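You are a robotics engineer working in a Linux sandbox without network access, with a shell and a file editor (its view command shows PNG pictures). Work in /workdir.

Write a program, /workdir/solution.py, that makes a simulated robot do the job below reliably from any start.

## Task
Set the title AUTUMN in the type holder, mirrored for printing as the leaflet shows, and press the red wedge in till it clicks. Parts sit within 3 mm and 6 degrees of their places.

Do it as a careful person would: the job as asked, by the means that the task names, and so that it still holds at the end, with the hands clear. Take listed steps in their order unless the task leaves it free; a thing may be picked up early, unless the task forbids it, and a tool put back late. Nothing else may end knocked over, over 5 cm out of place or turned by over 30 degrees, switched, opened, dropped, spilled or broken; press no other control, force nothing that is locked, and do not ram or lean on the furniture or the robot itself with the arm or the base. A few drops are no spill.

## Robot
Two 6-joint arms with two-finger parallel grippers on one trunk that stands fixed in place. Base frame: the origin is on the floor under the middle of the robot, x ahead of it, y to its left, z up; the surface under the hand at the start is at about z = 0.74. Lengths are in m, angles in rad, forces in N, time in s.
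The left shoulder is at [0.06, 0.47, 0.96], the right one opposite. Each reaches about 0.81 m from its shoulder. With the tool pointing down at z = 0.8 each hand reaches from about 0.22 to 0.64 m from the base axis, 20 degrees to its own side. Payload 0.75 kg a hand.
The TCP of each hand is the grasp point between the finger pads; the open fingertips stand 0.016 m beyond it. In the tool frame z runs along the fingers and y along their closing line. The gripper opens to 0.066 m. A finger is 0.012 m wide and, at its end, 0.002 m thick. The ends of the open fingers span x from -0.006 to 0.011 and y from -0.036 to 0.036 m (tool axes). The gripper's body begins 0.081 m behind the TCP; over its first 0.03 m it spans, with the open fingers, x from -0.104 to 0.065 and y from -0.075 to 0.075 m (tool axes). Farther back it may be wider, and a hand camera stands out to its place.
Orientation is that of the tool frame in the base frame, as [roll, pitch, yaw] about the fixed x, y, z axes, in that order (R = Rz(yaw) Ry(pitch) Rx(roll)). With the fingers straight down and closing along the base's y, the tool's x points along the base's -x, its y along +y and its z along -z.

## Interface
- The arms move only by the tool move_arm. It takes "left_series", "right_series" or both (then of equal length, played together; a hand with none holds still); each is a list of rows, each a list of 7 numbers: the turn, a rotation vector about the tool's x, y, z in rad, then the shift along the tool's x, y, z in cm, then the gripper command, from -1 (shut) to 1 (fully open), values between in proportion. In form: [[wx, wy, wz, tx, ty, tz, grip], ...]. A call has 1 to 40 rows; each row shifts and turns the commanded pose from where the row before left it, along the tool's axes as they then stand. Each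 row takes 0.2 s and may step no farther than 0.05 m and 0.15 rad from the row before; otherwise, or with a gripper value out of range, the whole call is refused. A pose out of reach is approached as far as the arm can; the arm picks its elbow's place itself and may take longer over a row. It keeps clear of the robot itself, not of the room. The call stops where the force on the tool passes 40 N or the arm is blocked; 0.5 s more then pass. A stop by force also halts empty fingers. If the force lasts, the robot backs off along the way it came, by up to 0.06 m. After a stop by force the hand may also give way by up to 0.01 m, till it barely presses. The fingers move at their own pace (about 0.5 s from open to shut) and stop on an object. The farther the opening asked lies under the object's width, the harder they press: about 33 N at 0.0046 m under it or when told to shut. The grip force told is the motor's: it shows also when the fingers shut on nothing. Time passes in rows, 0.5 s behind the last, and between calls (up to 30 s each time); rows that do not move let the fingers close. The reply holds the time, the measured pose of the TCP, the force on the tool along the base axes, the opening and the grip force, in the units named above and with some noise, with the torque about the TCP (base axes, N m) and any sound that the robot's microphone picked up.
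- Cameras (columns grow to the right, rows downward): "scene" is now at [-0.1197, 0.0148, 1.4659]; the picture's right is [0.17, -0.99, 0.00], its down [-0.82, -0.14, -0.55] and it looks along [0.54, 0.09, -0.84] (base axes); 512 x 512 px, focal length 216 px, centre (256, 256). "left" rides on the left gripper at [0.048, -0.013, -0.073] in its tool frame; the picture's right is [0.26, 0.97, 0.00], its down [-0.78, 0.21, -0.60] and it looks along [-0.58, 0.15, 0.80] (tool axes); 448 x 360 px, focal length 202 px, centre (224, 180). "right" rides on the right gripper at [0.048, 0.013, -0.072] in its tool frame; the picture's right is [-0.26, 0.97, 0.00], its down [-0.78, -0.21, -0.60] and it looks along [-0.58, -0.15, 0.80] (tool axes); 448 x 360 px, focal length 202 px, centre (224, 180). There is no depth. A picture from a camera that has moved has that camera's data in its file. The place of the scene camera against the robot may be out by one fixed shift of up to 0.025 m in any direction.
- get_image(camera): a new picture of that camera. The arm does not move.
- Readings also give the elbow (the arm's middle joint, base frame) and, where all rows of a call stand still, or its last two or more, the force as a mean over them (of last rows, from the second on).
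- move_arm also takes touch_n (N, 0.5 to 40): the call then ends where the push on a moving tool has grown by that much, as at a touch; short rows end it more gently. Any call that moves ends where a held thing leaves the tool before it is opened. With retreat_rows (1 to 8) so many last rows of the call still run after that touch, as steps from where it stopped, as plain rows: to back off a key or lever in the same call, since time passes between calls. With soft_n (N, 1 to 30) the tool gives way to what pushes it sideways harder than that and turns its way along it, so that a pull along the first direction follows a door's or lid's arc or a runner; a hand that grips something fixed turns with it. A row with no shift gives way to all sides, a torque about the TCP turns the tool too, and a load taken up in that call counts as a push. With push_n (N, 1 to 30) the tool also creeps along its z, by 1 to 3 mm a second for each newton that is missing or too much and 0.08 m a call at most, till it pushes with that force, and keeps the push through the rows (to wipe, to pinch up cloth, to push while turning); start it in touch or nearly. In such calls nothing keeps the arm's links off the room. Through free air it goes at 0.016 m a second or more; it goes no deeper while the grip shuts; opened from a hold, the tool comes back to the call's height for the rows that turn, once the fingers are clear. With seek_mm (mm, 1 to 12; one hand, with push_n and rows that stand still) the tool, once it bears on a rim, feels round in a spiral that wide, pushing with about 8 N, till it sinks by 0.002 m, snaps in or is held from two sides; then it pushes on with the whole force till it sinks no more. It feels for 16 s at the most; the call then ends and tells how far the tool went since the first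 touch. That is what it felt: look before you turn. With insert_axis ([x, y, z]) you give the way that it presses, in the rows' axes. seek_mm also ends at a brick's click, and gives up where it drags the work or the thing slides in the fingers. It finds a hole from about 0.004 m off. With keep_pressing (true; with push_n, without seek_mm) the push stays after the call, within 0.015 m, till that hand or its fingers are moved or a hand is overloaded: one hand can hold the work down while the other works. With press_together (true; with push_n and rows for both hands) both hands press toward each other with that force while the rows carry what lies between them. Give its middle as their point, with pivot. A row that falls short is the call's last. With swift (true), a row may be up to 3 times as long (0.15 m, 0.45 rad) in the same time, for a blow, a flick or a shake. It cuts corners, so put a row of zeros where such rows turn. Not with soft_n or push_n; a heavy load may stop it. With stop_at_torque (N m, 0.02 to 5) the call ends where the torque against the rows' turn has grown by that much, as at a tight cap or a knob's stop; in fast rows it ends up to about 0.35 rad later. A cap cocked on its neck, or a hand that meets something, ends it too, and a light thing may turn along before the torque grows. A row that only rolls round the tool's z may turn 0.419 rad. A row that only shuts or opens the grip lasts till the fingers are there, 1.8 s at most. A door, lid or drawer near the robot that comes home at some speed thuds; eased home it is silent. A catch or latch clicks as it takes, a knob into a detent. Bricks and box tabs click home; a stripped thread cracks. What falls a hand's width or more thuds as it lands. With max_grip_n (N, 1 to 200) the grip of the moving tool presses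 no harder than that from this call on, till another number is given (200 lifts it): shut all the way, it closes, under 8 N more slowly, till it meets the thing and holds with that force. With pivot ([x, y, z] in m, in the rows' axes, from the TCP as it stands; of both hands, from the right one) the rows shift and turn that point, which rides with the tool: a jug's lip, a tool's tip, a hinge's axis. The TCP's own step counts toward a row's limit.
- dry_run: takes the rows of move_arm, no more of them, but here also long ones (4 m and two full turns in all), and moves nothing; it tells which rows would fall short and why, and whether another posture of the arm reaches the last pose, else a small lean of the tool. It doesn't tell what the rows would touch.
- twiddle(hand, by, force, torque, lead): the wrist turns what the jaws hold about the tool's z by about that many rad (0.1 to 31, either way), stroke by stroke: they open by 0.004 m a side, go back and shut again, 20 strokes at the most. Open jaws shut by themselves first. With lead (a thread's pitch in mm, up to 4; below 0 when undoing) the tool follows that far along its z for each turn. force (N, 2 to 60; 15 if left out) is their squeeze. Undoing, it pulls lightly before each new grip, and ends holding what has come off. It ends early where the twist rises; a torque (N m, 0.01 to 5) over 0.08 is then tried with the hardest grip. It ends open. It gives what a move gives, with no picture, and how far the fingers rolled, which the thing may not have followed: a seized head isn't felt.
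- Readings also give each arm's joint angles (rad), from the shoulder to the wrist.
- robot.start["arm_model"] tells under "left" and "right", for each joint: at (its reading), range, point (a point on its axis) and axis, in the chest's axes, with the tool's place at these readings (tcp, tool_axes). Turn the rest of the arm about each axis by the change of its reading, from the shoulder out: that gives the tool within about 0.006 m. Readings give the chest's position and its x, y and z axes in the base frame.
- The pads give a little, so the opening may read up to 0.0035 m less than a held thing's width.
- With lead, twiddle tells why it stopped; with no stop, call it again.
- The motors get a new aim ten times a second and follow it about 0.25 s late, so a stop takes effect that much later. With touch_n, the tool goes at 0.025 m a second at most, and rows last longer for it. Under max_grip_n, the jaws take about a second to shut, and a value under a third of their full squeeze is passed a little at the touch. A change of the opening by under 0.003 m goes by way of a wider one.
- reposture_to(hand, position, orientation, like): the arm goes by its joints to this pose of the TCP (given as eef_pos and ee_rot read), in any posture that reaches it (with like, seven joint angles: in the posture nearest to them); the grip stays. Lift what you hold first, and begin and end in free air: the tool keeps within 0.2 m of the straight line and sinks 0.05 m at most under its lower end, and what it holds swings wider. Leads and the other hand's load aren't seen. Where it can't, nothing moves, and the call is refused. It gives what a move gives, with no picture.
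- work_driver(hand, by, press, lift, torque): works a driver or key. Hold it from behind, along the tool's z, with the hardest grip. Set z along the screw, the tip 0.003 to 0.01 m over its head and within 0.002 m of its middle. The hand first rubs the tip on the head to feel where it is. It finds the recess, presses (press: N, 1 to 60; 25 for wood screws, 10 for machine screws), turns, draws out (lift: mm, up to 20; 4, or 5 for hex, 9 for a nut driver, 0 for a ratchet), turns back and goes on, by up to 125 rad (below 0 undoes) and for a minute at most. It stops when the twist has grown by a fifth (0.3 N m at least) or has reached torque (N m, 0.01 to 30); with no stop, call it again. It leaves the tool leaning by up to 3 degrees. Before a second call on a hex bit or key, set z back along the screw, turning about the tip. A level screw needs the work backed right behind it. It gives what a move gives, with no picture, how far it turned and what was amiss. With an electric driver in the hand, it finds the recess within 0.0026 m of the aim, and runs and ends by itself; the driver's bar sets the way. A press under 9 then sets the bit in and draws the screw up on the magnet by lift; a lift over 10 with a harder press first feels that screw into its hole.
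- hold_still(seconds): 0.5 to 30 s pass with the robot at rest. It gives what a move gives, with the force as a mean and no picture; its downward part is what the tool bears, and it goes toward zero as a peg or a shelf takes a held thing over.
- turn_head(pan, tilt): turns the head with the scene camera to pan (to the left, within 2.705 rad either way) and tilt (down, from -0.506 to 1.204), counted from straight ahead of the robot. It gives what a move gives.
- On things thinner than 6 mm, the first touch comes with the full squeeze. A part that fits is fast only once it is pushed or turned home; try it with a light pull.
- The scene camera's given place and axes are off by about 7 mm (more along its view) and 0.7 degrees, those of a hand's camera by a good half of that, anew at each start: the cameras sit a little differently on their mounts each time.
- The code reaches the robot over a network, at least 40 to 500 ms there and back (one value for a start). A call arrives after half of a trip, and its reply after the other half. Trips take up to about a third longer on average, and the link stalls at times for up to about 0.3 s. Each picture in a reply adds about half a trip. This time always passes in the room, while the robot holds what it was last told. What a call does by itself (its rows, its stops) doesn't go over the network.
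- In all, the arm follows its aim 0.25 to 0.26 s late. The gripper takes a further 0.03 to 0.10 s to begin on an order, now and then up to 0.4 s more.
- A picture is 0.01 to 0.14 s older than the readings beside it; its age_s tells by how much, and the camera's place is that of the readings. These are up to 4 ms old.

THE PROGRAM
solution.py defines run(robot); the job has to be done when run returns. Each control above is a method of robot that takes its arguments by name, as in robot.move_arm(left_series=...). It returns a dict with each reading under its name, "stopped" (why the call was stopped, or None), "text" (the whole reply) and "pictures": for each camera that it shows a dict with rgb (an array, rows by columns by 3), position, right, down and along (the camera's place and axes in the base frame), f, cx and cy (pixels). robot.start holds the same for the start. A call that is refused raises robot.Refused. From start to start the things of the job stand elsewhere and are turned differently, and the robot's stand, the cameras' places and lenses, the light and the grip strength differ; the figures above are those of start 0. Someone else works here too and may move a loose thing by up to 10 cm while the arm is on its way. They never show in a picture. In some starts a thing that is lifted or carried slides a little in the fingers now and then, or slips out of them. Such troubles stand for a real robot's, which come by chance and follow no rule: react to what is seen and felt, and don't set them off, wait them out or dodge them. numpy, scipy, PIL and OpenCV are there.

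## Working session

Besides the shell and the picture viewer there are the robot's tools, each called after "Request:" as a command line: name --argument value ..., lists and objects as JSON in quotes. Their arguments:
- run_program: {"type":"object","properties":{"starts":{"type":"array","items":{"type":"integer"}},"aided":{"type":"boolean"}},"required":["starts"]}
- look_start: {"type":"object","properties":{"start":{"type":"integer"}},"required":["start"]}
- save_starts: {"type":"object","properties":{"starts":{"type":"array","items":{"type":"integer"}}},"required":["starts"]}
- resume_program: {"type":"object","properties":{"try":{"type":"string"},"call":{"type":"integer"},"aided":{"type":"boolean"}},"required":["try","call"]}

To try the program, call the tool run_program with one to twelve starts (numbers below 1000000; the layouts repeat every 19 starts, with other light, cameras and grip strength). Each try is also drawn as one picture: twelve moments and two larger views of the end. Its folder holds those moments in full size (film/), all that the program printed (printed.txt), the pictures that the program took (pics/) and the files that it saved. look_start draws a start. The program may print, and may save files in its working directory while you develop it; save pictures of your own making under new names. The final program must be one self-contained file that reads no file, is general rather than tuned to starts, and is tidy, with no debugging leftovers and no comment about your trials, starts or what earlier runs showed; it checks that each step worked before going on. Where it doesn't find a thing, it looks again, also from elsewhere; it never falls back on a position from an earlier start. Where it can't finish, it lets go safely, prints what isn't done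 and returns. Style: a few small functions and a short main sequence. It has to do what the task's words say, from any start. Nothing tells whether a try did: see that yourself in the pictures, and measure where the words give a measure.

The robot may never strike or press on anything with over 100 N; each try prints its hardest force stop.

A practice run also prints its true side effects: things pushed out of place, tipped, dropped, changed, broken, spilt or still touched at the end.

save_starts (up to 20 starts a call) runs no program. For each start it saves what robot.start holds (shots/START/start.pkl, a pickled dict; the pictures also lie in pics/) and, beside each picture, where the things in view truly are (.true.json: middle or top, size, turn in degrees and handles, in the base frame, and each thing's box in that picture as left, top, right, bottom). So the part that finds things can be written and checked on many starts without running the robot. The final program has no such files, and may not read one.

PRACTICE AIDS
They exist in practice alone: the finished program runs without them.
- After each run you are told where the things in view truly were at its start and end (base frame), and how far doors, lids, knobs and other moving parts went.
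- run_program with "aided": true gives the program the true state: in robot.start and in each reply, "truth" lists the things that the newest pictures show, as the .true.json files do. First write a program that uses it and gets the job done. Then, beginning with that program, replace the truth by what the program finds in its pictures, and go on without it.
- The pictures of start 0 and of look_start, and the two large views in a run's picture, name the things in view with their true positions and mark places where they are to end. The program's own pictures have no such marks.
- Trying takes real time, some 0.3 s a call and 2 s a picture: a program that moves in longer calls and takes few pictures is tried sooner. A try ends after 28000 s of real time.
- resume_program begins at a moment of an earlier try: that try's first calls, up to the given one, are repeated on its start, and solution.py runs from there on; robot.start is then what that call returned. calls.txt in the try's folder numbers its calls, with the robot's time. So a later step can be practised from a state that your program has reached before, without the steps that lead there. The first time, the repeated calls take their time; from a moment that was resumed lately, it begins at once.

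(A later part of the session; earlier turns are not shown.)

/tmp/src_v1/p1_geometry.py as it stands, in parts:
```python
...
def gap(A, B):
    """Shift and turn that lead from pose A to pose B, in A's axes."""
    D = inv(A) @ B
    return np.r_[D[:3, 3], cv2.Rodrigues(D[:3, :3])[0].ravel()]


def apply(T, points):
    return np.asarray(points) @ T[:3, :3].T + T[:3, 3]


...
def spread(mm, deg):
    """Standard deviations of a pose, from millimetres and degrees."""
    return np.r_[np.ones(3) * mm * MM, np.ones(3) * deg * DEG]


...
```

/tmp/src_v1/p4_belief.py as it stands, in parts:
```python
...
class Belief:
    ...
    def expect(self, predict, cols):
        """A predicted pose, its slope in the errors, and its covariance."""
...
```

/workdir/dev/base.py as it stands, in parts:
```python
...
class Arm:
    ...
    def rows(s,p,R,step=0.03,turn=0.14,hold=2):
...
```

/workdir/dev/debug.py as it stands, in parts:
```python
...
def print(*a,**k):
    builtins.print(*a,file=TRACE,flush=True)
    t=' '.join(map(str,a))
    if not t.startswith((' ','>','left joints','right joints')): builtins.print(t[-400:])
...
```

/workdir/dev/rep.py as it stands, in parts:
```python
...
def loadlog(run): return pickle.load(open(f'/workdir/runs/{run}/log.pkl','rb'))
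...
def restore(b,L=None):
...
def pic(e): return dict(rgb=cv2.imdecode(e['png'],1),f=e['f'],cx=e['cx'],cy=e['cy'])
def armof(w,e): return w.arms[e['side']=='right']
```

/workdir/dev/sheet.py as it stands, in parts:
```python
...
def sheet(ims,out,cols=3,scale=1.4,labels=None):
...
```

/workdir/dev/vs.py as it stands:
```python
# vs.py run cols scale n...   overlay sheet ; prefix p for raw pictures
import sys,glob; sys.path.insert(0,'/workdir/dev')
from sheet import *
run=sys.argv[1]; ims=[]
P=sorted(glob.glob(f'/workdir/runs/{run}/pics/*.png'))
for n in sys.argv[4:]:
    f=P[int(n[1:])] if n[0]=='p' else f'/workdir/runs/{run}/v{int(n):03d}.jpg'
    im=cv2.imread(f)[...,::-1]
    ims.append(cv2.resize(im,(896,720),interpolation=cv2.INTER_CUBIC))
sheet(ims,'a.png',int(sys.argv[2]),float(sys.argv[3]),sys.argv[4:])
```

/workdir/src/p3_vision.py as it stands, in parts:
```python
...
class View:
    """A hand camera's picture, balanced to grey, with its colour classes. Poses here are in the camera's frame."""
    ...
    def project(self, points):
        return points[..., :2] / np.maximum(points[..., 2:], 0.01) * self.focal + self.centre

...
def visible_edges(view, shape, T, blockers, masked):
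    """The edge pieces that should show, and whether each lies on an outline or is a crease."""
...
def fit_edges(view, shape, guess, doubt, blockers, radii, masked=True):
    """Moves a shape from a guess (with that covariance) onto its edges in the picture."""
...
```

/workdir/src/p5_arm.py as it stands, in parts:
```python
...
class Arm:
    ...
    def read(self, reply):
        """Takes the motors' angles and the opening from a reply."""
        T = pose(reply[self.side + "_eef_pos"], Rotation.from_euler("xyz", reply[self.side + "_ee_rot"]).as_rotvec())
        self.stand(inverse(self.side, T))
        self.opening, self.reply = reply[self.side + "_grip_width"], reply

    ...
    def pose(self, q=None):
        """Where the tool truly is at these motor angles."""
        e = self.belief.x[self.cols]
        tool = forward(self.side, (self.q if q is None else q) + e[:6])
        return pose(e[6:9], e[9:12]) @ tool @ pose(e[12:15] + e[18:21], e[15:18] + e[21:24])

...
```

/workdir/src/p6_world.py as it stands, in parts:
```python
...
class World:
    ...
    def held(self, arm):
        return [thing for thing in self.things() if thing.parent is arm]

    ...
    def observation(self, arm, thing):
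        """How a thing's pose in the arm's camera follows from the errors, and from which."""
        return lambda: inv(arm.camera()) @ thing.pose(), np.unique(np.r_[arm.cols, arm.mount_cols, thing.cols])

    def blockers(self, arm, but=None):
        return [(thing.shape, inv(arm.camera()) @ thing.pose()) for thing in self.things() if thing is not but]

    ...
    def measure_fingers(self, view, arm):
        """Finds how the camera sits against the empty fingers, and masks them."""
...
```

Request:
run_program --starts '[6,1,12]' --aided true

```text
start 6: the program ran to its end; ended at 415 s after 242 calls; force stops 0; side effects: none; picture: runs/015_start6/film.png
truly, at the start (base frame, m): type holder middle [0.444, 0.094, 0.753], turned -88.0 degrees; letter-a type block middle [0.341, 0.198, 0.752], turned 145.0 degrees; letter-u type block middle [0.329, 0.0, 0.752], turned 156.0 degrees; letter-t type block middle [0.424, -0.117, 0.752], turned 152.0 degrees; letter-u type block middle [0.499, 0.29, 0.752], turned 112.0 degrees; letter-m type block middle [0.351, -0.097, 0.752], turned 115.0 degrees; letter-n type block middle [0.37, 0.253, 0.752], turned 33.0 degrees; locking wedge middle [0.43, 0.243, 0.75], turned -152.0 degrees; letter-w type block middle [0.326, 0.083, 0.752], turned -86.0 degrees; stove pillar middle [0.346, -0.231, 0.773], turned -90.0 degrees; letter-v type block middle [0.381, 0.145, 0.752], turned -95.0 degrees; stove pillar middle [0.346, -0.277, 0.773], turned -90.0 degrees; type leaflet middle [0.627, 0.046, 0.873], turned -90.0 degrees; door lever middle [0.606, 0.562, 1.021], turned to -0.0 degrees (shut 0.0, open 40.0); pillar rack middle [0.346, -0.3, 0.746], turned -90.0 degrees; stove pillar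 middle [0.346, -0.323, 0.773], turned -90.0 degrees
truly, at the end (base frame, m): type holder middle [0.444, 0.094, 0.753], turned -88.0 degrees; letter-a type block middle [0.447, 0.024, 0.766], turned -88.0 degrees; letter-u type block middle [0.446, 0.048, 0.766], turned -88.0 degrees; letter-t type block middle [0.445, 0.07, 0.766], turned -88.0 degrees; letter-u type block middle [0.444, 0.092, 0.766], turned -88.0 degrees; letter-m type block middle [0.443, 0.119, 0.766], turned -88.0 degrees; letter-n type block middle [0.442, 0.148, 0.766], turned -88.0 degrees; locking wedge middle [0.441, 0.17, 0.764], turned 93.0 degrees; seal handle middle [0.346, -0.369, 0.777], turned -90.0 degrees; stove pillar middle [0.346, -0.323, 0.773], turned -90.0 degrees; stove pillar middle [0.346, -0.277, 0.773], turned -90.0 degrees; pillar rack middle [0.346, -0.3, 0.746], turned -90.0 degrees; stove pillar middle [0.346, -0.231, 0.773], turned -90.0 degrees; square seal head middle [0.361, -0.45, 0.75], turned -78.0 degrees; sealing set board middle [0.466, -0.425, 0.747], turned -90.0 degrees; melting spoon middle [0.326, -0.564, 0.748], turned -90.0 degrees
truly, parts that move: door lever turns from 0 (shut) to 40 (open) degrees: -0 at the start, -0 to -0 on the way, -0 at the end
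!! call 231 ['heard: snap']
done: calls 242 looks 63 real 395s

start 1: the program ran to its end; ended at 827 s after 580 calls; force stops 0; side effects: type a is still touched; picture: runs/015_start1/film.png
truly, at the start (base frame, m): type holder middle [0.408, -0.037, 0.753], turned 89.0 degrees; letter-a type block middle [0.303, 0.131, 0.752], turned 41.0 degrees; letter-u type block middle [0.435, -0.222, 0.752], turned -142.0 degrees; letter-t type block middle [0.381, -0.194, 0.752], turned -102.0 degrees; letter-u type block middle [0.384, -0.268, 0.752], turned 23.0 degrees; letter-m type block middle [0.285, -0.203, 0.752], turned -161.0 degrees; letter-n type block middle [0.427, 0.131, 0.752], turned -122.0 degrees; locking wedge middle [0.333, 0.061, 0.75], turned -98.0 degrees; letter-v type block middle [0.331, -0.005, 0.752], turned -95.0 degrees; letter-w type block middle [0.276, -0.067, 0.752], turned -86.0 degrees; stove pillar middle [0.296, -0.381, 0.773], turned -90.0 degrees; stove pillar middle [0.296, -0.427, 0.773], turned -90.0 degrees; tealight middle [0.436, -0.425, 0.747], turned -90.0 degrees; type leaflet middle [0.597, -0.126, 0.873], turned -89.0 degrees; stove pillar middle [0.296, -0.473, 0.773], turned -90.0 degrees; pillar rack middle [0.296, -0.45, 0.746], turned -90.0 degrees
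truly, at the end (base frame, m): type holder middle [0.409, -0.037, 0.753], turned 89.0 degrees; letter-a type block middle [0.271, 0.361, 0.939], turned 0.0 degrees; letter-u type block middle [0.435, -0.222, 0.752], turned -142.0 degrees; letter-t type block middle [0.381, -0.194, 0.752], turned -102.0 degrees; letter-u type block middle [0.384, -0.268, 0.752], turned 23.0 degrees; letter-m type block middle [0.285, -0.203, 0.752], turned -161.0 degrees; letter-n type block middle [0.427, 0.131, 0.752], turned -122.0 degrees; locking wedge middle [0.333, 0.061, 0.75], turned -98.0 degrees; stove pillar middle [0.296, -0.381, 0.773], turned -90.0 degrees; stove pillar middle [0.296, -0.427, 0.773], turned -90.0 degrees; stove pillar middle [0.296, -0.473, 0.773], turned -90.0 degrees; pillar rack middle [0.296, -0.45, 0.746], turned -90.0 degrees; seal handle middle [0.296, -0.519, 0.777], turned -90.0 degrees; tealight middle [0.436, -0.425, 0.747], turned -90.0 degrees; door lever middle [0.556, 0.411, 1.021], turned to -0.0 degrees (shut 0.0, open 40.0); square seal head middle [0.311, -0.6, 0.75], turned -78.0 degrees
truly, parts that move: door turns from 0 (shut) to 100 (open) degrees: 0 at the start, 0 to 0 on the way, 0 at the end; door lever turns from 0 (shut) to 40 (open) degrees: -0 at the start, -0 to -0 on the way, -0 at the end
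the A doesn't go between the rails
the A doesn't go between the rails
the A doesn't go between the rails
the A doesn't go between the rails
the A doesn't go between the rails
the A doesn't go between the rails
the A doesn't go between the rails
the A doesn't go between the rails
done: calls 580 looks 122 real 954s

start 12: the program ran to its end; ended at 676 s after 360 calls; force stops 0; side effects: none; picture: runs/015_start12/film.png
truly, at the start (base frame, m): type holder middle [0.48, 0.098, 0.753], turned -95.0 degrees; letter-a type block middle [0.324, 0.2, 0.752], turned 65.0 degrees; letter-u type block middle [0.303, -0.101, 0.752], turned -32.0 degrees; letter-t type block middle [0.402, 0.01, 0.752], turned -142.0 degrees; letter-u type block middle [0.435, -0.223, 0.752], turned -16.0 degrees; letter-m type block middle [0.449, -0.158, 0.752], turned 115.0 degrees; letter-n type block middle [0.455, 0.246, 0.752], turned 82.0 degrees; locking wedge middle [0.336, 0.278, 0.75], turned 147.0 degrees; letter-v type block middle [0.381, 0.095, 0.752], turned -95.0 degrees; letter-w type block middle [0.326, 0.033, 0.752], turned -86.0 degrees; stove pillar middle [0.346, -0.281, 0.773], turned -90.0 degrees; type leaflet middle [0.639, 0.057, 0.873], turned -89.0 degrees; stove pillar middle [0.346, -0.327, 0.773], turned -90.0 degrees; stove pillar middle [0.346, -0.373, 0.773], turned -90.0 degrees; pillar rack middle [0.346, -0.35, 0.746], turned -90.0 degrees; seal handle middle [0.346, -0.419, 0.777], turned -90.0 degrees
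truly, at the end (base frame, m): type holder middle [0.48, 0.098, 0.753], turned -95.0 degrees; letter-a type block middle [0.474, 0.028, 0.766], turned -95.0 degrees; letter-u type block middle [0.48, 0.095, 0.766], turned -95.0 degrees; letter-t type block middle [0.478, 0.074, 0.766], turned -95.0 degrees; letter-u type block middle [0.477, 0.052, 0.766], turned -95.0 degrees; letter-m type block middle [0.482, 0.122, 0.766], turned -95.0 degrees; letter-n type block middle [0.485, 0.151, 0.766], turned -95.0 degrees; locking wedge middle [0.488, 0.173, 0.764], turned -95.0 degrees; seal handle middle [0.346, -0.419, 0.777], turned -90.0 degrees; stove pillar middle [0.346, -0.373, 0.773], turned -90.0 degrees; stove pillar middle [0.346, -0.327, 0.773], turned -90.0 degrees; stove pillar middle [0.346, -0.281, 0.773], turned -90.0 degrees; pillar rack middle [0.346, -0.35, 0.746], turned -90.0 degrees; square seal head middle [0.361, -0.5, 0.75], turned -78.0 degrees; tealight middle [0.486, -0.325, 0.747], turned -90.0 degrees; sealing set board middle [0.466, -0.475, 0.747], turned -90.0 degrees
!! call 153 ["left hand out of reach, approached as far as the arm can: row 1 (row 1: the arm would meet the robot's body; short by 0.004 m and 0.0 rad)"]
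the left arm was stopped: out of reach
the U isn't where it was
the wedge isn't where it was
no hand can take the wedge
!! call 351 ['heard: snap']
!! call 357 ['heard: pop']
done: calls 360 looks 90 real 655s
```

```bash
cd /workdir; grep -v 'follow ask' runs/015_start6/trace.txt | sed -n '/set_wedge/,$p' | cut -c1-250 | sed 's/ [A-Z][+-][01]\.[0-9]*\/[0-9]*//g'; echo; sed -n '/set_wedge/,$p' runs/015_start12/trace.txt | cut -c1-250 | sed 's/ [A-Z][+-][01]\.[0-9]*\/[0-9]*//g'
```

```text
> set_wedge call 213  wedge 
  look 55 call 215 l 0.3s wedge+0.81/32 holder+0.86/110 jump [0.3 -0.3 0.5 0.0 -0.0 0.1] | held in holder [-75.8 0.9 46.1 -0.2 -0.6 -0.0] in hand [-0.9 0.0 0.9 0.0 -0.4 0.0]
    settle 1  from [0.4 0.9 5.1 -0.2 -0.6 -0.0] to [1.0 -0.2 0.2 0.2 0.0 0.0] F [0.4, 0.9, 3.0]
    settle 3  from [1.0 -0.2 13.9 0.2 0.0 0.0] to [-0.0 -0.2 -0.7 -0.2 0.6 -0.3] F [-6.2, 4.8, 0.8]
  look 56 call 220 l 0.3s wedge+0.91/32 holder+0.89/151 jump [0.3 0.3 -0.3 -0.0 -0.1 0.0] | held in holder [-76.5 0.2 26.8 -0.2 0.8 -0.3] in hand [-0.9 0.0 1.0 0.0 -0.1 0.0]
    settle 6  from [-0.3 0.2 1.5 -0.2 0.8 -0.3] to [-0.4 -0.2 0.1 -0.8 1.0 0.1] F [-7.3, 5.4, 1.1]
    settle 1  from [-0.4 -0.2 6.1 -0.8 1.0 0.1] to [0.6 0.2 1.4 -0.8 0.8 -0.3] F [-2.6, 2.3, 2.1]
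  look 57 call 228 l 0.3s wedge+0.91/32 holder+0.86/133 jump [0.2 -0.0 0.3 -0.0 -0.1 0.0] | held in holder [-76.0 0.2 20.3 -0.7 0.9 -0.3] in hand [-0.8 0.0 1.1 0.1 0.1 0.0]
    settle 1  from [0.2 0.2 4.3 -0.7 0.9 -0.3] to [0.2 0.8 -0.5 -0.2 0.6 -0.2] F [0.5, -0.6, 3.8]
  look 58 call 230 l 0.3s wedge+0.84/32 holder+0.83/135 jump [-0.0 -0.1 0.1 -0.0 -0.1 -0.0] | held in holder [-75.9 0.7 15.8 -0.2 0.4 -0.1] in hand [-0.9 0.0 0.8 0.0 -0.1 0.0]
!! call 231 ['heard: snap']
    settle 1  from [0.3 0.7 1.8 -0.2 0.4 -0.1] to [-0.6 0.6 0.6 -0.2 0.4 -0.0] F [1.5, 0.4, 8.7]
  look 59 call 232 l 0.3s wedge+0.95/22 holder+0.76/121 jump [0.0 -0.2 -0.2 -0.0 0.0 -0.0] | held in holder [-76.9 0.3 14.7 -0.2 0.5 0.0] in hand [-0.8 0.0 0.9 0.0 -0.0 0.0]
    settle 2 FAIL from [-0.7 0.3 3.7 -0.2 0.5 0.0] to [-0.6 0.6 3.5 0.4 -0.2 0.0] F [-2.1, 3.2, 19.0]
  look 60 call 235 l 0.3s wedge+0.86/22 holder+0.78/140 jump [0.2 -0.1 -0.1 0.0 -0.0 0.0] | held in holder [-77.1 0.4 14.6 0.3 -0.0 0.0] in hand [-0.8 0.0 0.9 0.0 0.2 0.0]
    settle 2 FAIL from [-0.9 0.4 6.6 0.3 -0.0 0.0] to [-0.1 0.6 5.3 0.4 -0.6 0.0] F [-11.1, 10.8, 33.1]
  look 61 call 238 l 0.3s wedge+0.68/22 holder+0.74/147 jump [-0.1 -0.1 -0.0 0.0 -0.0 0.0] | held in holder [-76.2 0.5 13.9 0.4 -0.6 0.0] in hand [-0.7 0.0 0.4 0.1 0.2 0.0]
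  look 62 call 241 l 0.2s wedge+0.96/25 holder+0.82/198 jump [0.0 0.2 0.4 0.0 0.1 -0.0]
   U [0.446 0.046 0.755] yaw -88.5 clar 1068 in holder [45.8 0.1 14.8 -0.9 0.6 -0.8]
   A [0.446 0.022 0.755] yaw -88.9 clar 746 in holder [70.6 -0.2 15.0 -1.6 -0.9 -1.1]
   V [0.381 0.144 0.74 ] yaw -95.1 clar 1400 
   N [0.442 0.146 0.754] yaw -88.2 clar 1400 in holder [-54.0 -0.1 14.4 -0.9 -1.4 -0.5]
   wedge [0.441 0.169 0.755] yaw -88.0 clar 1400 in holder [-76.9 -0.1 15.4 -0.0 0.0 -0.2]
   M [0.443 0.117 0.755] yaw -87.9 clar 1088 in holder [-25.2 -0.3 14.7 -0.8 0.1 -0.1]
   T [0.444 0.068 0.755] yaw -87.7 clar 769 in holder [24.2 -0.4 14.9 0.1 -0.4 0.1]
   W [0.325 0.082 0.74 ] yaw -86.2 clar 1242 
   U [0.444 0.09  0.755] yaw -87.5 clar 1400 in holder [1.8 -0.1 14.9 -0.0 -0.9 0.3]
   holder [0.444 0.092 0.74 ] yaw -87.8 clar 0 
  left joints [ 0.6  0.1 -0.1 -1.6  0.1 -1.7] base [-0.8 -1.7 2.6 0.0 0.1 -0.0] tool [1.3 -0.0 1.1 -0.1 0.2 0.0] mount [-3.8 4.0 12.4 -0.2 0.3 -0.2]
  right joints [ 0.2  0.3 -0.2 -0.8  0.2  4. ] base [1.2 -4.3 2.8 0.0 0.0 0.0] tool [1.1 0.3 -0.1 -0.1 0.2 0.1] mount [-1.4 2.9 -0.2 -0.0 0.1 0.1]
done: calls 242 looks 63 real 395s

> set_wedge call 334  wedge 
      follow ask [   41.    484.5 -1153.1   -99.    917.   2095.3] miss [ 2.  -1.9  5.4 -6.5  6.  10.7] play [-4 12  3 -2 -1  2]
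  look 82 call 337 l 0.1s wedge+0.88/25 holder+0.87/68 jump [-0.5 -0.1 0.2 0.1 -0.0 0.1] | held in holder [-80.0 -1.9 48.4 -0.2 0.4 0.4] in hand [-1.3 -0.0 -1.8 0.3 0.3 -0.2]
      follow ask [  0.   12.5   0.    8.5 -26.1  -6.3] miss [-0.3 -0.1  0.1  0.3  6.2 -1.5] play [-4 12  3  2 -2 -2]
    settle 1  from [-3.8 -1.9 7.4 -0.2 0.4 0.4] to [-1.0 -1.2 0.1 -0.2 -0.3 -0.0] F [-5.7, 4.2, 1.7]
      follow ask [  0.   25.1   0.    0.  -27.8   4. ] miss [ 0.4  1.6 -2.7  2.3  2.2 -3.8] play [-4 12  6 -1 -2  5]
    settle 1  from [-1.0 -1.2 13.8 -0.2 -0.3 -0.0] to [0.7 -0.4 -0.1 -0.3 -0.5 -0.1] F [-5.9, 4.3, 2.3]
  look 83 call 340 l 0.1s wedge+1.00/23 holder+0.90/41 jump [0.0 -0.2 0.3 -0.1 -0.1 -0.2] | held in holder [-75.5 -0.3 27.1 -0.2 -0.2 0.1] in hand [-1.3 -0.0 -2.1 0.4 0.1 -0.2]
      follow ask [ 0.   3.5  0.  -3.7 -2.5  0. ] miss [-0.5  2.2 -3.5  4.7  1.9 -0.3] play [-4 10 10 -6 -3  6]
    settle 1  from [0.7 -0.3 1.8 -0.2 -0.2 0.1] to [0.8 -0.2 -0.3 -0.3 -0.2 0.1] F [-5.2, 4.4, 1.8]
      follow ask [ 0.  10.6  0.  -4.  -8.2  1.1] miss [ 0.  -1.2  1.2 -1.4 -5.5  0.4] play [-4 12  8 -5 -2  5]
      follow ask [0.  0.  0.  0.  5.4 0. ] miss [ 0.4 -0.8  5.1 -4.2 -6.2  0.4] play [-4 13  3 -1  8  5]
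    settle 2  from [0.8 -0.2 5.7 -0.3 -0.2 0.1] to [-0.9 0.2 -0.5 -0.1 0.2 -0.1] F [-3.2, 2.5, 1.9]
  look 84 call 344 l 0.1s wedge-1.00/19 holder+0.84/37 jump [0.0 -0.0 0.1 0.0 -0.0 -0.1] | held in holder [-77.0 0.2 18.7 -0.1 0.2 0.0] in hand [-1.3 -0.0 -2.1 0.4 0.1 -0.2]
      follow ask [  0.    0.    9.1   3.1 -15.1   0. ] miss [ -1.2   5.2 -11.7   5.4   4.9   4.6] play [-3  8 15  1 -2  0]
      follow ask [ 0.   0.   1.3 -2.   5.5 -7.4] miss [ 0.3 -0.9  2.2 -1.2 -8.4  0.3] play [-3  8 13  0 10 -2]
    settle 2  from [-0.8 0.2 2.7 -0.1 0.2 0.0] to [0.7 1.2 -0.2 0.1 -0.3 -0.1] F [-0.2, 0.5, 4.1]
  look 85 call 347 l 0.1s wedge-0.63/19 holder+0.86/35 jump [0.0 0.2 -0.1 -0.0 0.0 0.0] | held in holder [-75.4 0.9 15.9 0.1 -0.3 -0.1] in hand [-1.3 -0.0 -2.1 0.4 0.1 -0.2]
      follow ask [ 0.   0.   7.  -1.3 -5.3  2.1] miss [ 2.1 -2.7 -0.3 -4.6  0.3  0.4] play [-5 11  4  3 -2  1]
      follow ask [ 0.   0.   6.   0.  -5.7  4.1] miss [-0.2 -1.5 -3.   0.7  1.9 -6.1] play [-5 13  7  2 -4  8]
    settle 2 FAIL from [0.8 0.9 1.9 0.1 -0.3 -0.1] to [0.6 0.6 1.6 0.4 -0.2 -0.3] F [3.9, -3.3, 13.1]
  look 86 call 350 l 0.1s wedge-0.68/19 holder+0.88/51 jump [0.1 -0.2 -0.0 0.1 -0.1 -0.0] | held in holder [-75.4 0.8 15.6 0.5 -0.1 -0.3] in hand [-1.3 -0.0 -2.1 0.4 0.1 -0.2]
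!! call 351 ['heard: snap']
      follow ask [ 0.   8.6  0.   0.  -2.6  6. ] miss [ -0.1 -10.2   6.9  -0.4  -6.2  -1.1] play [-5 23  0  3 -2  9]
      follow ask [ 0.   6.7  0.   0.  -1.   1.7] miss [ 0.4 -7.6  1.5 -1.2 -1.1 -0.8] play [-5 31 -2  4  0 10]
    settle 2 FAIL from [0.8 0.8 4.6 0.5 -0.1 -0.3] to [0.8 1.0 3.7 0.8 -0.2 -0.1] F [-5.7, 3.4, 15.8]
  look 87 call 353 l 0.1s wedge-0.68/19 holder+0.70/53 jump [-0.1 0.1 0.1 -0.1 0.0 0.0] | held in holder [-75.5 0.8 14.7 0.7 -0.3 -0.1] in hand [-1.3 -0.0 -2.1 0.4 0.1 -0.2]
      follow ask [ 0.  12.4  0.  -1.3 -6.6  3.1] miss [  0.5 -11.2  -2.1  -0.3   8.6  -2.3] play [ -6  42   0  -1 -10  12]
      follow ask [ 0.  12.3  0.  -0.8 -6.4  3.1] miss [  0.1 -12.8   0.7   0.3   5.4  -2.8] play [ -6  54   0  -2 -16  15]
    settle 2 FAIL from [0.7 0.8 6.7 0.7 -0.3 -0.1] to [0.7 1.0 6.7 0.7 -0.1 -0.2] F [-9.7, 4.7, 31.9]
  look 88 call 356 l 0.1s wedge-0.68/19 holder+0.76/46 jump [-0.0 0.1 0.1 -0.1 0.0 0.0] | held in holder [-75.5 0.8 14.6 0.6 -0.2 -0.2] in hand [-1.3 -0.0 -2.1 0.4 0.1 -0.2]
!! call 357 ['heard: pop']
      follow ask [  0.2 -51.3 -14.1   3.5  64.6 -10.5] miss [ 1.5 10.   6.9 -2.6 -4.  -0.7] play [  0 -12  -3   7   1  -2]
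  look 89 call 359 l 0.1s wedge+0.90/21 holder+0.88/60 jump [-0.4 -0.1 -0.1 0.0 -0.1 -0.0]
      follow ask [ -126.4 -1163.7  1164.1   155.7   -65.6 -1648.8] miss [  0.1 -24.2   1.    0.1  -6.3  -1.3] play [ -2 -12   3   2  -1  -2]
   W [0.333 0.042 0.74 ] yaw -86.1 clar 1094 
   A [0.482 0.036 0.755] yaw -96.0 clar 1118 in holder [69.9 0.2 14.6 -0.7 0.6 -0.6]
   V [0.389 0.104 0.74 ] yaw -95.6 clar 1121 
   T [0.487 0.083 0.755] yaw -95.6 clar 1400 in holder [23.5 0.7 14.9 0.2 0.9 -0.3]
   N [0.494 0.16  0.755] yaw -95.6 clar 1400 in holder [-54.6 -0.0 14.7 -0.1 0.4 -0.2]
   M [0.49  0.131 0.754] yaw -95.2 clar 1061 in holder [-25.1 -0.3 14.4 -0.8 0.3 0.1]
   U [0.485 0.061 0.755] yaw -95.7 clar 1067 in holder [45.5 0.8 14.5 0.3 0.4 -0.3]
   U [0.488 0.104 0.755] yaw -95.8 clar 894 in holder [1.7 -0.2 14.6 -1.2 -0.1 -0.4]
   wedge [0.496 0.181 0.755] yaw -96.0 clar 1400 in holder [-75.1 0.7 15.4 -0.5 0.1 -0.7]
   holder [0.488 0.106 0.74 ] yaw -95.4 clar 0 
  left joints [-0.6  0.7 -0.7  3.  -3.5  0. ] base [-7.3 11.1 5.9 -0.1 0.2 0.1] tool [1.8 0.1 -0.3 0.0 -0.0 0.0] mount [-1.9 -0.4 -1.7 0.0 -0.2 0.1]
  right joints [ 0.8  0.6 -0.9 -3.5  0.7 -3.4] base [3.6 5.6 2.0 -0.1 0.1 0.0] tool [1.3 -0.4 -0.6 -0.0 0.3 -0.1] mount [-1.3 -0.9 14.6 0.1 -0.1 0.1]
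done: calls 360 looks 90 real 655s
```

```bash
cd /workdir; grep -v 'follow ask' runs/015_start1/trace.txt | head -50 | cut -c1-230; tail -3 runs/015_start1/trace.txt
```

```text
> survey call 0  
  look 0 call 3 l 1.4s A+0.80/65 N+0.69/84 wedge+0.80/25 jump [4.3 1.1 -16.1 1.2 3.3 -2.5]
  look 1 call 5 l 0.6s A-0.95/20 N+0.78/76 wedge+0.65/23 holder+0.79/246 jump [2.0 1.1 -15.4 2.0 2.7 -2.9]
  look 2 call 7 l 0.3s N+0.81/81 jump [3.4 -1.4 0.5 0.8 -0.6 1.3]
  look 3 call 10 r 2.9s wedge+0.84/25 W+0.85/81 V+0.79/62 M+0.85/86 U+0.70/74 holder+0.96/134 jump [0.8 -2.7 -4.5 -0.7 0.5 -0.8]
  look 4 call 12 r 1.7s N+0.79/75 wedge-1.00/12 V+0.90/41 U+0.78/76 T+0.76/68 U+0.92/76 holder+0.90/247 jump [1.3 -1.2 1.1 -0.1 -0.8 -0.4]
  look 5 call 14 r 1.5s U+0.74/76 T+0.82/50 U+0.87/76 holder+0.90/68 jump [2.0 0.7 -1.0 -0.5 -0.5 -0.2]
> plan call 14   
> pick call 14  A left lean 0 open 46
  look 6 call 17 l 0.7s A+0.96/77 wedge+0.83/35 jump [1.5 -1.4 1.1 0.3 -0.2 0.5]
    settle 1  from [-4.7 3.9 5.1 1.0 -0.7 -1.1] to [1.7 -1.0 0.6 0.1 -0.1 0.1] F [-3.3, 5.2, 2.8]
    settle 1  from [1.7 -1.0 20.6 0.1 -0.1 0.1] to [-0.3 -0.9 0.0 0.3 0.4 0.2] F [-3.9, 4.2, 2.5]
  look 7 call 20 l 0.2s A+0.91/77 wedge-0.56/16 jump [0.0 0.1 -0.0 -0.1 -0.1 -0.0]
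    settle 0  from [-0.4 -0.8 0.0 0.4 0.3 0.2] to [-0.4 -0.8 0.0 0.4 0.3 0.2] F [-3.9, 4.2, 2.5]
> set_block call 21  A 
  look 8 call 23 l 0.4s A+0.90/77 N+0.72/46 V+0.81/62 holder+0.81/48 jump [2.7 -2.7 2.4 0.2 0.0 -0.5] | held in holder [64.4 -3.8 46.2 -0.7 0.4 0.5] in hand [0.4 -0.4 -1.9 0.5 0.7 0.3]
    settle 1  from [-2.6 -3.8 5.2 -0.7 0.4 0.5] to [0.4 -0.2 -1.4 -0.1 -0.0 -0.2] F [2.1, -1.4, 1.9]
    settle 4  from [0.4 -0.2 12.3 -0.1 -0.0 -0.2] to [-0.7 -0.4 -0.3 0.1 -0.0 -0.0] F [4.2, -4.8, 1.2]
  look 9 call 29 l 0.1s A+0.92/77 N+0.66/47 V+0.85/60 holder+0.85/52 jump [0.0 -0.6 0.5 -0.2 -0.1 -0.1] | held in holder [66.9 -0.9 27.0 0.2 -0.3 -0.2] in hand [0.5 -0.5 -2.4 0.6 0.6 0.4]
    settle 1  from [-0.0 -0.9 1.7 0.2 -0.3 -0.2] to [1.1 0.3 1.2 0.5 -0.5 0.2] F [-0.9, 0.9, 1.5]
    settle 3 FAIL from [1.1 0.3 7.2 0.5 -0.5 0.2] to [-2.8 -1.0 4.0 0.1 -0.3 -0.1] F [-8.7, 11.1, 11.8]
  look 10 call 34 l 0.1s A+0.86/74 N+0.64/50 V+0.92/60 holder+0.84/56 jump [0.8 -0.1 0.2 -0.2 -0.1 0.0] | held in holder [61.6 -1.0 23.4 0.2 -0.6 -0.1] in hand [0.6 -0.6 -2.7 0.7 0.3 0.4]
    settle 5  from [-5.3 -1.0 -3.9 0.2 -0.6 -0.1] to [0.6 0.3 -1.1 -0.0 -1.1 -0.0] F [5.3, -7.2, -4.3]
  look 11 call 40 l 0.1s A+0.81/77 N+0.67/46 V+0.81/58 holder+0.83/58 jump [0.2 -0.0 0.3 -0.0 -0.1 0.0] | held in holder [67.2 0.1 26.0 -0.1 -1.2 -0.2] in hand [0.7 -0.6 -2.9 0.8 0.3 0.5]
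    settle 0  from [0.3 0.1 0.7 -0.1 -1.2 -0.2] to [0.3 0.1 0.7 -0.1 -1.2 -0.2] F [5.3, -7.2, -4.3]
    settle 3 FAIL from [0.3 0.1 6.7 -0.1 -1.2 -0.2] to [-1.2 -0.9 4.1 -1.1 0.2 -0.3] F [7.8, -9.5, 4.2]
  look 12 call 44 l 0.1s A+0.87/77 N+0.64/50 V+0.89/57 holder+0.88/59 jump [0.0 0.1 0.1 -0.1 -0.1 0.0] | held in holder [65.5 -0.9 23.4 -1.1 -0.0 -0.4] in hand [0.7 -0.6 -3.0 0.8 0.2 0.6]
    settle 4  from [-1.5 -0.9 -3.9 -1.1 -0.0 -0.4] to [-0.5 0.4 0.6 -0.3 -0.2 -0.3] F [-1.7, 2.1, -2.3]
  look 13 call 49 l 0.1s A+0.82/77 N+0.68/47 V+0.87/60 holder+0.91/57 jump [0.0 -0.1 0.2 -0.0 -0.1 0.0] | held in holder [66.5 0.2 27.9 -0.3 -0.4 -0.4] in hand [0.7 -0.6 -3.2 0.8 0.1 0.6]
    settle 1  from [-0.5 0.2 2.6 -0.3 -0.4 -0.4] to [-1.2 -0.4 0.9 -0.6 -0.1 -0.1] F [6.5, -9.7, -2.1]
    settle 3 FAIL from [-1.2 -0.4 6.9 -0.6 -0.1 -0.1] to [-1.3 -0.4 4.4 -1.0 1.7 -0.1] F [0.3, -0.2, 13.5]
  look 14 call 54 l 0.4s A+0.86/77 N-0.60/47 V+0.81/58 holder+0.85/60 jump [0.1 -0.2 0.0 -0.0 -0.0 0.0] | held in holder [65.4 -0.6 23.7 -1.0 1.6 -0.2] in hand [0.7 -0.7 -3.2 0.8 -0.0 0.6]
    settle 4  from [-1.5 -0.6 -3.6 -1.0 1.6 -0.2] to [-0.5 -0.2 0.8 0.4 -0.0 -0.1] F [-8.2, 11.1, 1.6]
  look 15 call 59 l 0.1s A+0.81/77 N+0.70/46 V+0.82/60 holder+0.88/52 jump [0.1 -0.1 0.3 0.0 -0.0 -0.0] | held in holder [66.4 -0.4 27.9 0.3 -0.1 -0.1] in hand [0.7 -0.7 -3.2 0.9 -0.0 0.6]
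    settle 6 FAIL from [-0.5 -0.4 2.6 0.3 -0.1 -0.1] to [1.3 0.8 -1.1 0.4 -0.1 0.1] F [-2.9, 3.2, -3.2]
    settle 3 FAIL from [1.3 0.8 4.9 0.4 -0.1 0.1] to [-1.0 -1.2 4.6 -1.0 1.7 -0.2] F [5.5, -7.0, 7.9]
  look 16 call 69 l 0.1s A+0.90/77 N+0.70/50 V+0.82/57 holder+0.86/57 jump [0.1 -0.1 0.0 0.0 -0.1 -0.0] | held in holder [65.7 -1.2 23.8 -1.1 1.7 -0.1] in hand [0.7 -0.7 -3.2 0.9 0.0 0.6]
  SETBACK in set_block : the A doesn't go between the rails
the A doesn't go between the rails
> recover call 69 
> survey call 70  
  look 17 call 72 l 0.3s A-0.60/77 N+0.64/33 wedge-0.94/17 W+0.81/93 V+0.85/52 T-0.93/14 holder+1.00/21 jump [-0.1 1.0 -0.8 0.0 -0.1 0.0]
  look 18 call 74 l 0.2s A-0.55/77 N+0.82/49 wedge+0.88/25 W+0.87/52 V+0.86/59 T+0.68/72 U-1.00/7 holder+0.88/159 jump [1.5 1.7 -0.7 0.1 0.3 -0.1]
  look 19 call 76 l 0.1s A+0.65/77 N+0.81/86 holder+0.89/133 jump [1.0 0.1 -0.4 0.1 0.1 -0.1]
  look 20 call 79 r 0.6s wedge+0.72/25 W+0.78/81 V+0.83/36 M+0.85/86 U+0.76/46 T+0.69/59 U-1.00/16 holder+0.93/124 jump [-0.2 -0.1 0.4 -0.4 0.1 -0.1]
  look 21 call 81 r 0.5s N+0.77/22 wedge+0.92/24 V+0.80/54 U+0.74/76 T+0.73/63 U+0.86/76 holder+0.91/222 jump [0.1 -0.3 0.1 0.1 0.0 0.0]
  look 22 call 83 r 0.5s N+0.74/69 U+0.71/76 T+0.68/38 U+0.75/40 holder+0.80/134 jump [0.3 0.1 -0.1 -0.0 -0.1 -0.3]
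> set_block call 83  A 
  look 23 call 86 l 0.1s A+0.90/77 N+0.82/39 V+0.85/62 holder+0.92/53 jump [0.4 -0.3 0.9 -0.0 -0.0 0.0] | held in holder [69.0 2.8 35.3 0.8 -0.3 -0.6] in hand [0.7 -0.6 -2.9 1.0 0.7 0.7]
    settle 2  from [2.0 2.8 -5.7 0.8 -0.3 -0.6] to [0.3 -0.5 -0.0 0.4 -0.5 0.0] F [-6.9, 9.3, 0.4]
  left joints [-0.5  0.6 -0.7  2.8  0.6  2.5] base [2.3 1.7 8.9 -0.0 0.1 -0.0] tool [5.6 1.6 -4.0 0.4 0.1 -0.0] mount [-2.1 0.3 6.6 0.3 -0.7 0.4]
  right joints [-0.  -0.1  0.1  0.4 -0.4 -1.1] base [-0.6 -1.9 5.2 0.0 0.1 -0.0] tool [1.0 -0.9 -0.0 -0.1 0.2 -0.0] mount [-0.0 -0.9 -4.3 0.1 -0.0 0.2]
done: calls 580 looks 122 real 954s
```

```bash
cd /workdir; python dev/vs.py 015_start1 2 1.0 0 7 13 14
```

```text
(no output)
```

View /workdir/pics/a.png

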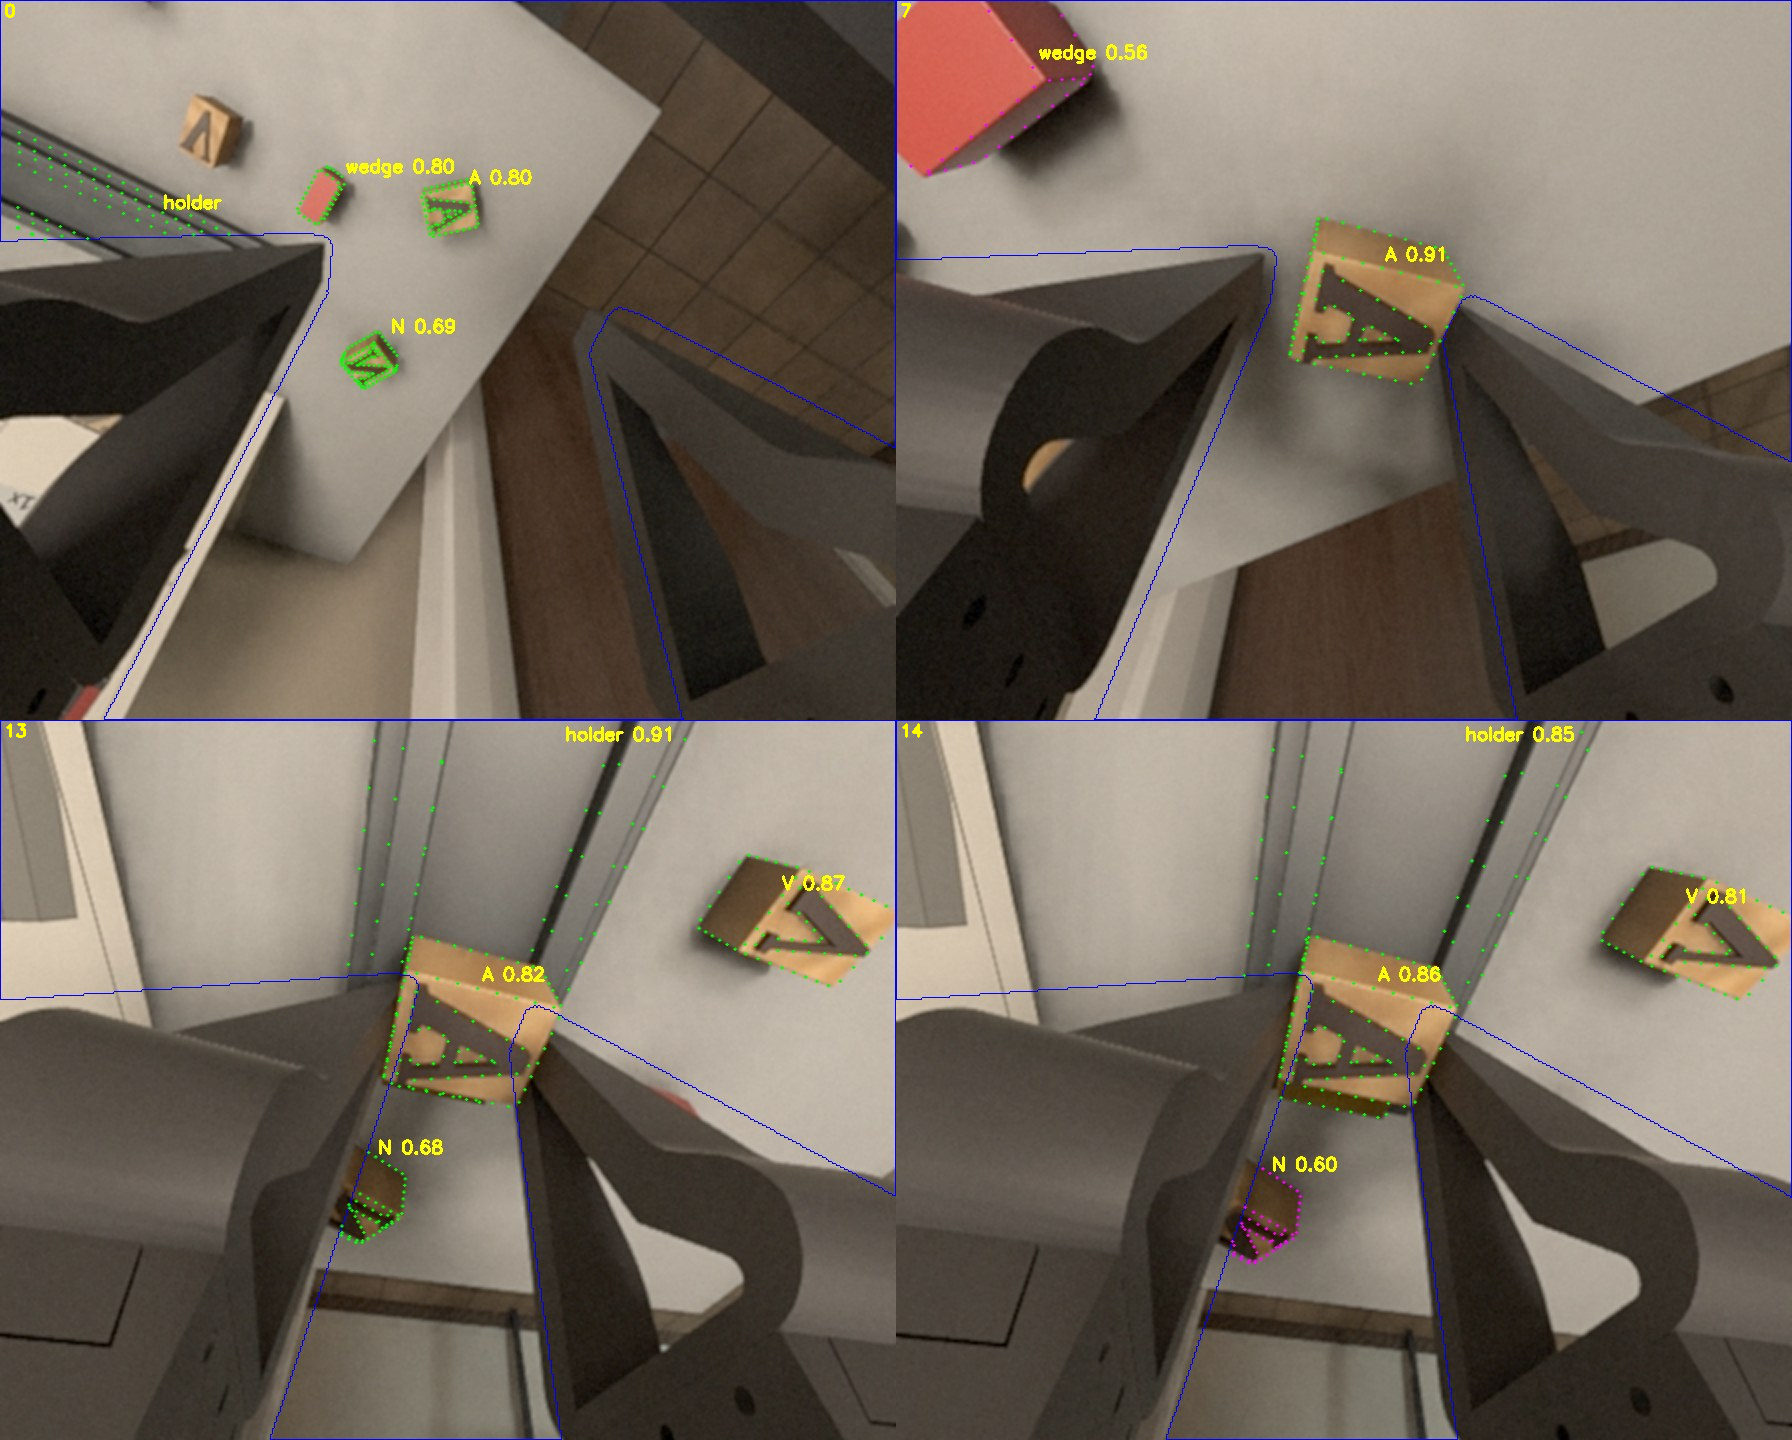

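```bash
cd /workdir; cat > dev/t14.py <<'E'
exec(open('/workdir/dev/rep.py').read())
L=loadlog(sys.argv[1]); ims=[]
for n in map(int,sys.argv[2:]):
    e=L['log'][n]; w=restore(e['before']); arm=armof(w,e); v=View(pic(e)); w.measure_fingers(v,arm); part=w.held(arm)[0]; F=[]
    for t in (w.holder,part):
        g,_,d=w.belief.expect(*w.observation(arm,t))
        F.append(fit_edges(v,t.shape,g,np.diag(spread(3,2)**2),w.blockers(arm,t),(4,3,2,2,2),t is w.holder))
    sd=[np.sqrt(np.diag(inv(f.rows.T@f.rows+1)))/spread(1,1) for f in F]
    tr={x['name']:x for x in e['truth'] or []}
    print(n,'filter',(gap(w.holder.pose(),part.pose())/spread(1,1)).round(1),'raw',(gap(F[0].pose,F[1].pose)/spread(1,1)).round(1),'sd',sd[0].round(1),sd[1].round(1),[(k[:9],x['centre']) for k,x in tr.items() if 'holder' in k or 'letter-'+part.kind.lower() in k])
    o=cv2.resize((255*(pic(e)['rgb']/255.)**0.7).astype(np.uint8),None,fx=6,fy=6,interpolation=cv2.INTER_CUBIC)
    for t,f in zip((w.holder,part),F):
        ed,_=visible_edges(v,t.shape,f.pose,w.blockers(arm,t),t is w.holder)
        for p in v.project(apply(f.pose,ed[:,:2].mean(1))): cv2.circle(o,tuple(int(x) for x in ((p+.5)*6-.5)*16),32,(0,255,0),-1,cv2.LINE_AA,4)
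    ims.append(o[:1300,900:2200])
sheet(ims[-1:],'a.png',1,1.0)
E
python dev/t14.py 015_start1 9 10 11 12 13 15 16 14
```

```text
9 filter [66.2 -0.4 27.   0.1 -0.  -0. ] raw [66.9 -1.2 27.3 -0.4 -1.3 -0.8] sd [0.7 0.3 0.8 0.6 1.  0.3] [0.2 0.2 0.4 0.5 0.6 0.5] [('type hold', [0.408, -0.037, 0.753]), ('letter-a ', [0.41, 0.026, 0.778])]
10 filter [64.2 -1.  23.3  0.1 -0.3 -0.1] raw [60.2 -1.3 23.5 -0.2 -1.5 -0.5] sd [0.6 0.3 0.6 0.5 0.9 0.3] [0.2 0.2 0.4 0.5 0.6 0.5] [('type hold', [0.408, -0.037, 0.753]), ('letter-a ', [0.41, 0.023, 0.775])]
11 filter [67.5  0.3 26.2 -0.  -1.1 -0. ] raw [66.5 -0.3 26.2 -0.5 -2.1 -0.8] sd [0.5 0.3 0.7 0.5 0.9 0.3] [0.2 0.2 0.4 0.6 0.6 0.5] [('type hold', [0.408, -0.037, 0.753]), ('letter-a ', [0.409, 0.029, 0.777])]
12 filter [65.8 -0.9 23.4 -1.1  0.2 -0.3] raw [64.5 -1.1 23.7 -1.5 -1.  -0.7] sd [0.6 0.3 0.7 0.5 1.  0.3] [0.2 0.2 0.4 0.5 0.6 0.5] [('type hold', [0.408, -0.037, 0.753]), ('letter-a ', [0.41, 0.028, 0.775])]
13 filter [66.5  0.4 27.9 -0.3 -0.2 -0.3] raw [66.  -0.  28.1 -0.8 -1.2 -0.7] sd [0.5 0.3 0.7 0.5 1.  0.3] [0.2 0.2 0.4 0.5 0.6 0.5] [('type hold', [0.408, -0.037, 0.753]), ('letter-a ', [0.409, 0.029, 0.779])]
15 filter [66.4 -0.2 28.1  0.4 -0.  -0.1] raw [66.  -0.7 28.  -0.2 -0.8  0.2] sd [0.6 0.3 0.8 0.6 1.1 0.3] [0.2 0.1 0.4 0.5 0.6 0.5] [('type hold', [0.408, -0.037, 0.753]), ('letter-a ', [0.41, 0.029, 0.779])]
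16 filter [66.  -1.2 23.9 -1.   1.7 -0.2] raw [65.2 -1.2 23.8 -1.6  1.2 -0.4] sd [0.5 0.3 0.7 0.5 1.  0.3] [0.2 0.2 0.4 0.5 0.6 0.5] [('type hold', [0.408, -0.037, 0.753]), ('letter-a ', [0.41, 0.029, 0.775])]
14 filter [65.7 -0.4 23.7 -1.   1.7 -0.1] raw [64.7 -0.8 24.  -1.6  0.7 -0.5] sd [0.6 0.3 0.7 0.5 1.  0.3] [0.2 0.2 0.3 0.5 0.6 0.5] [('type hold', [0.408, -0.037, 0.753]), ('letter-a ', [0.409, 0.028, 0.775])]
```

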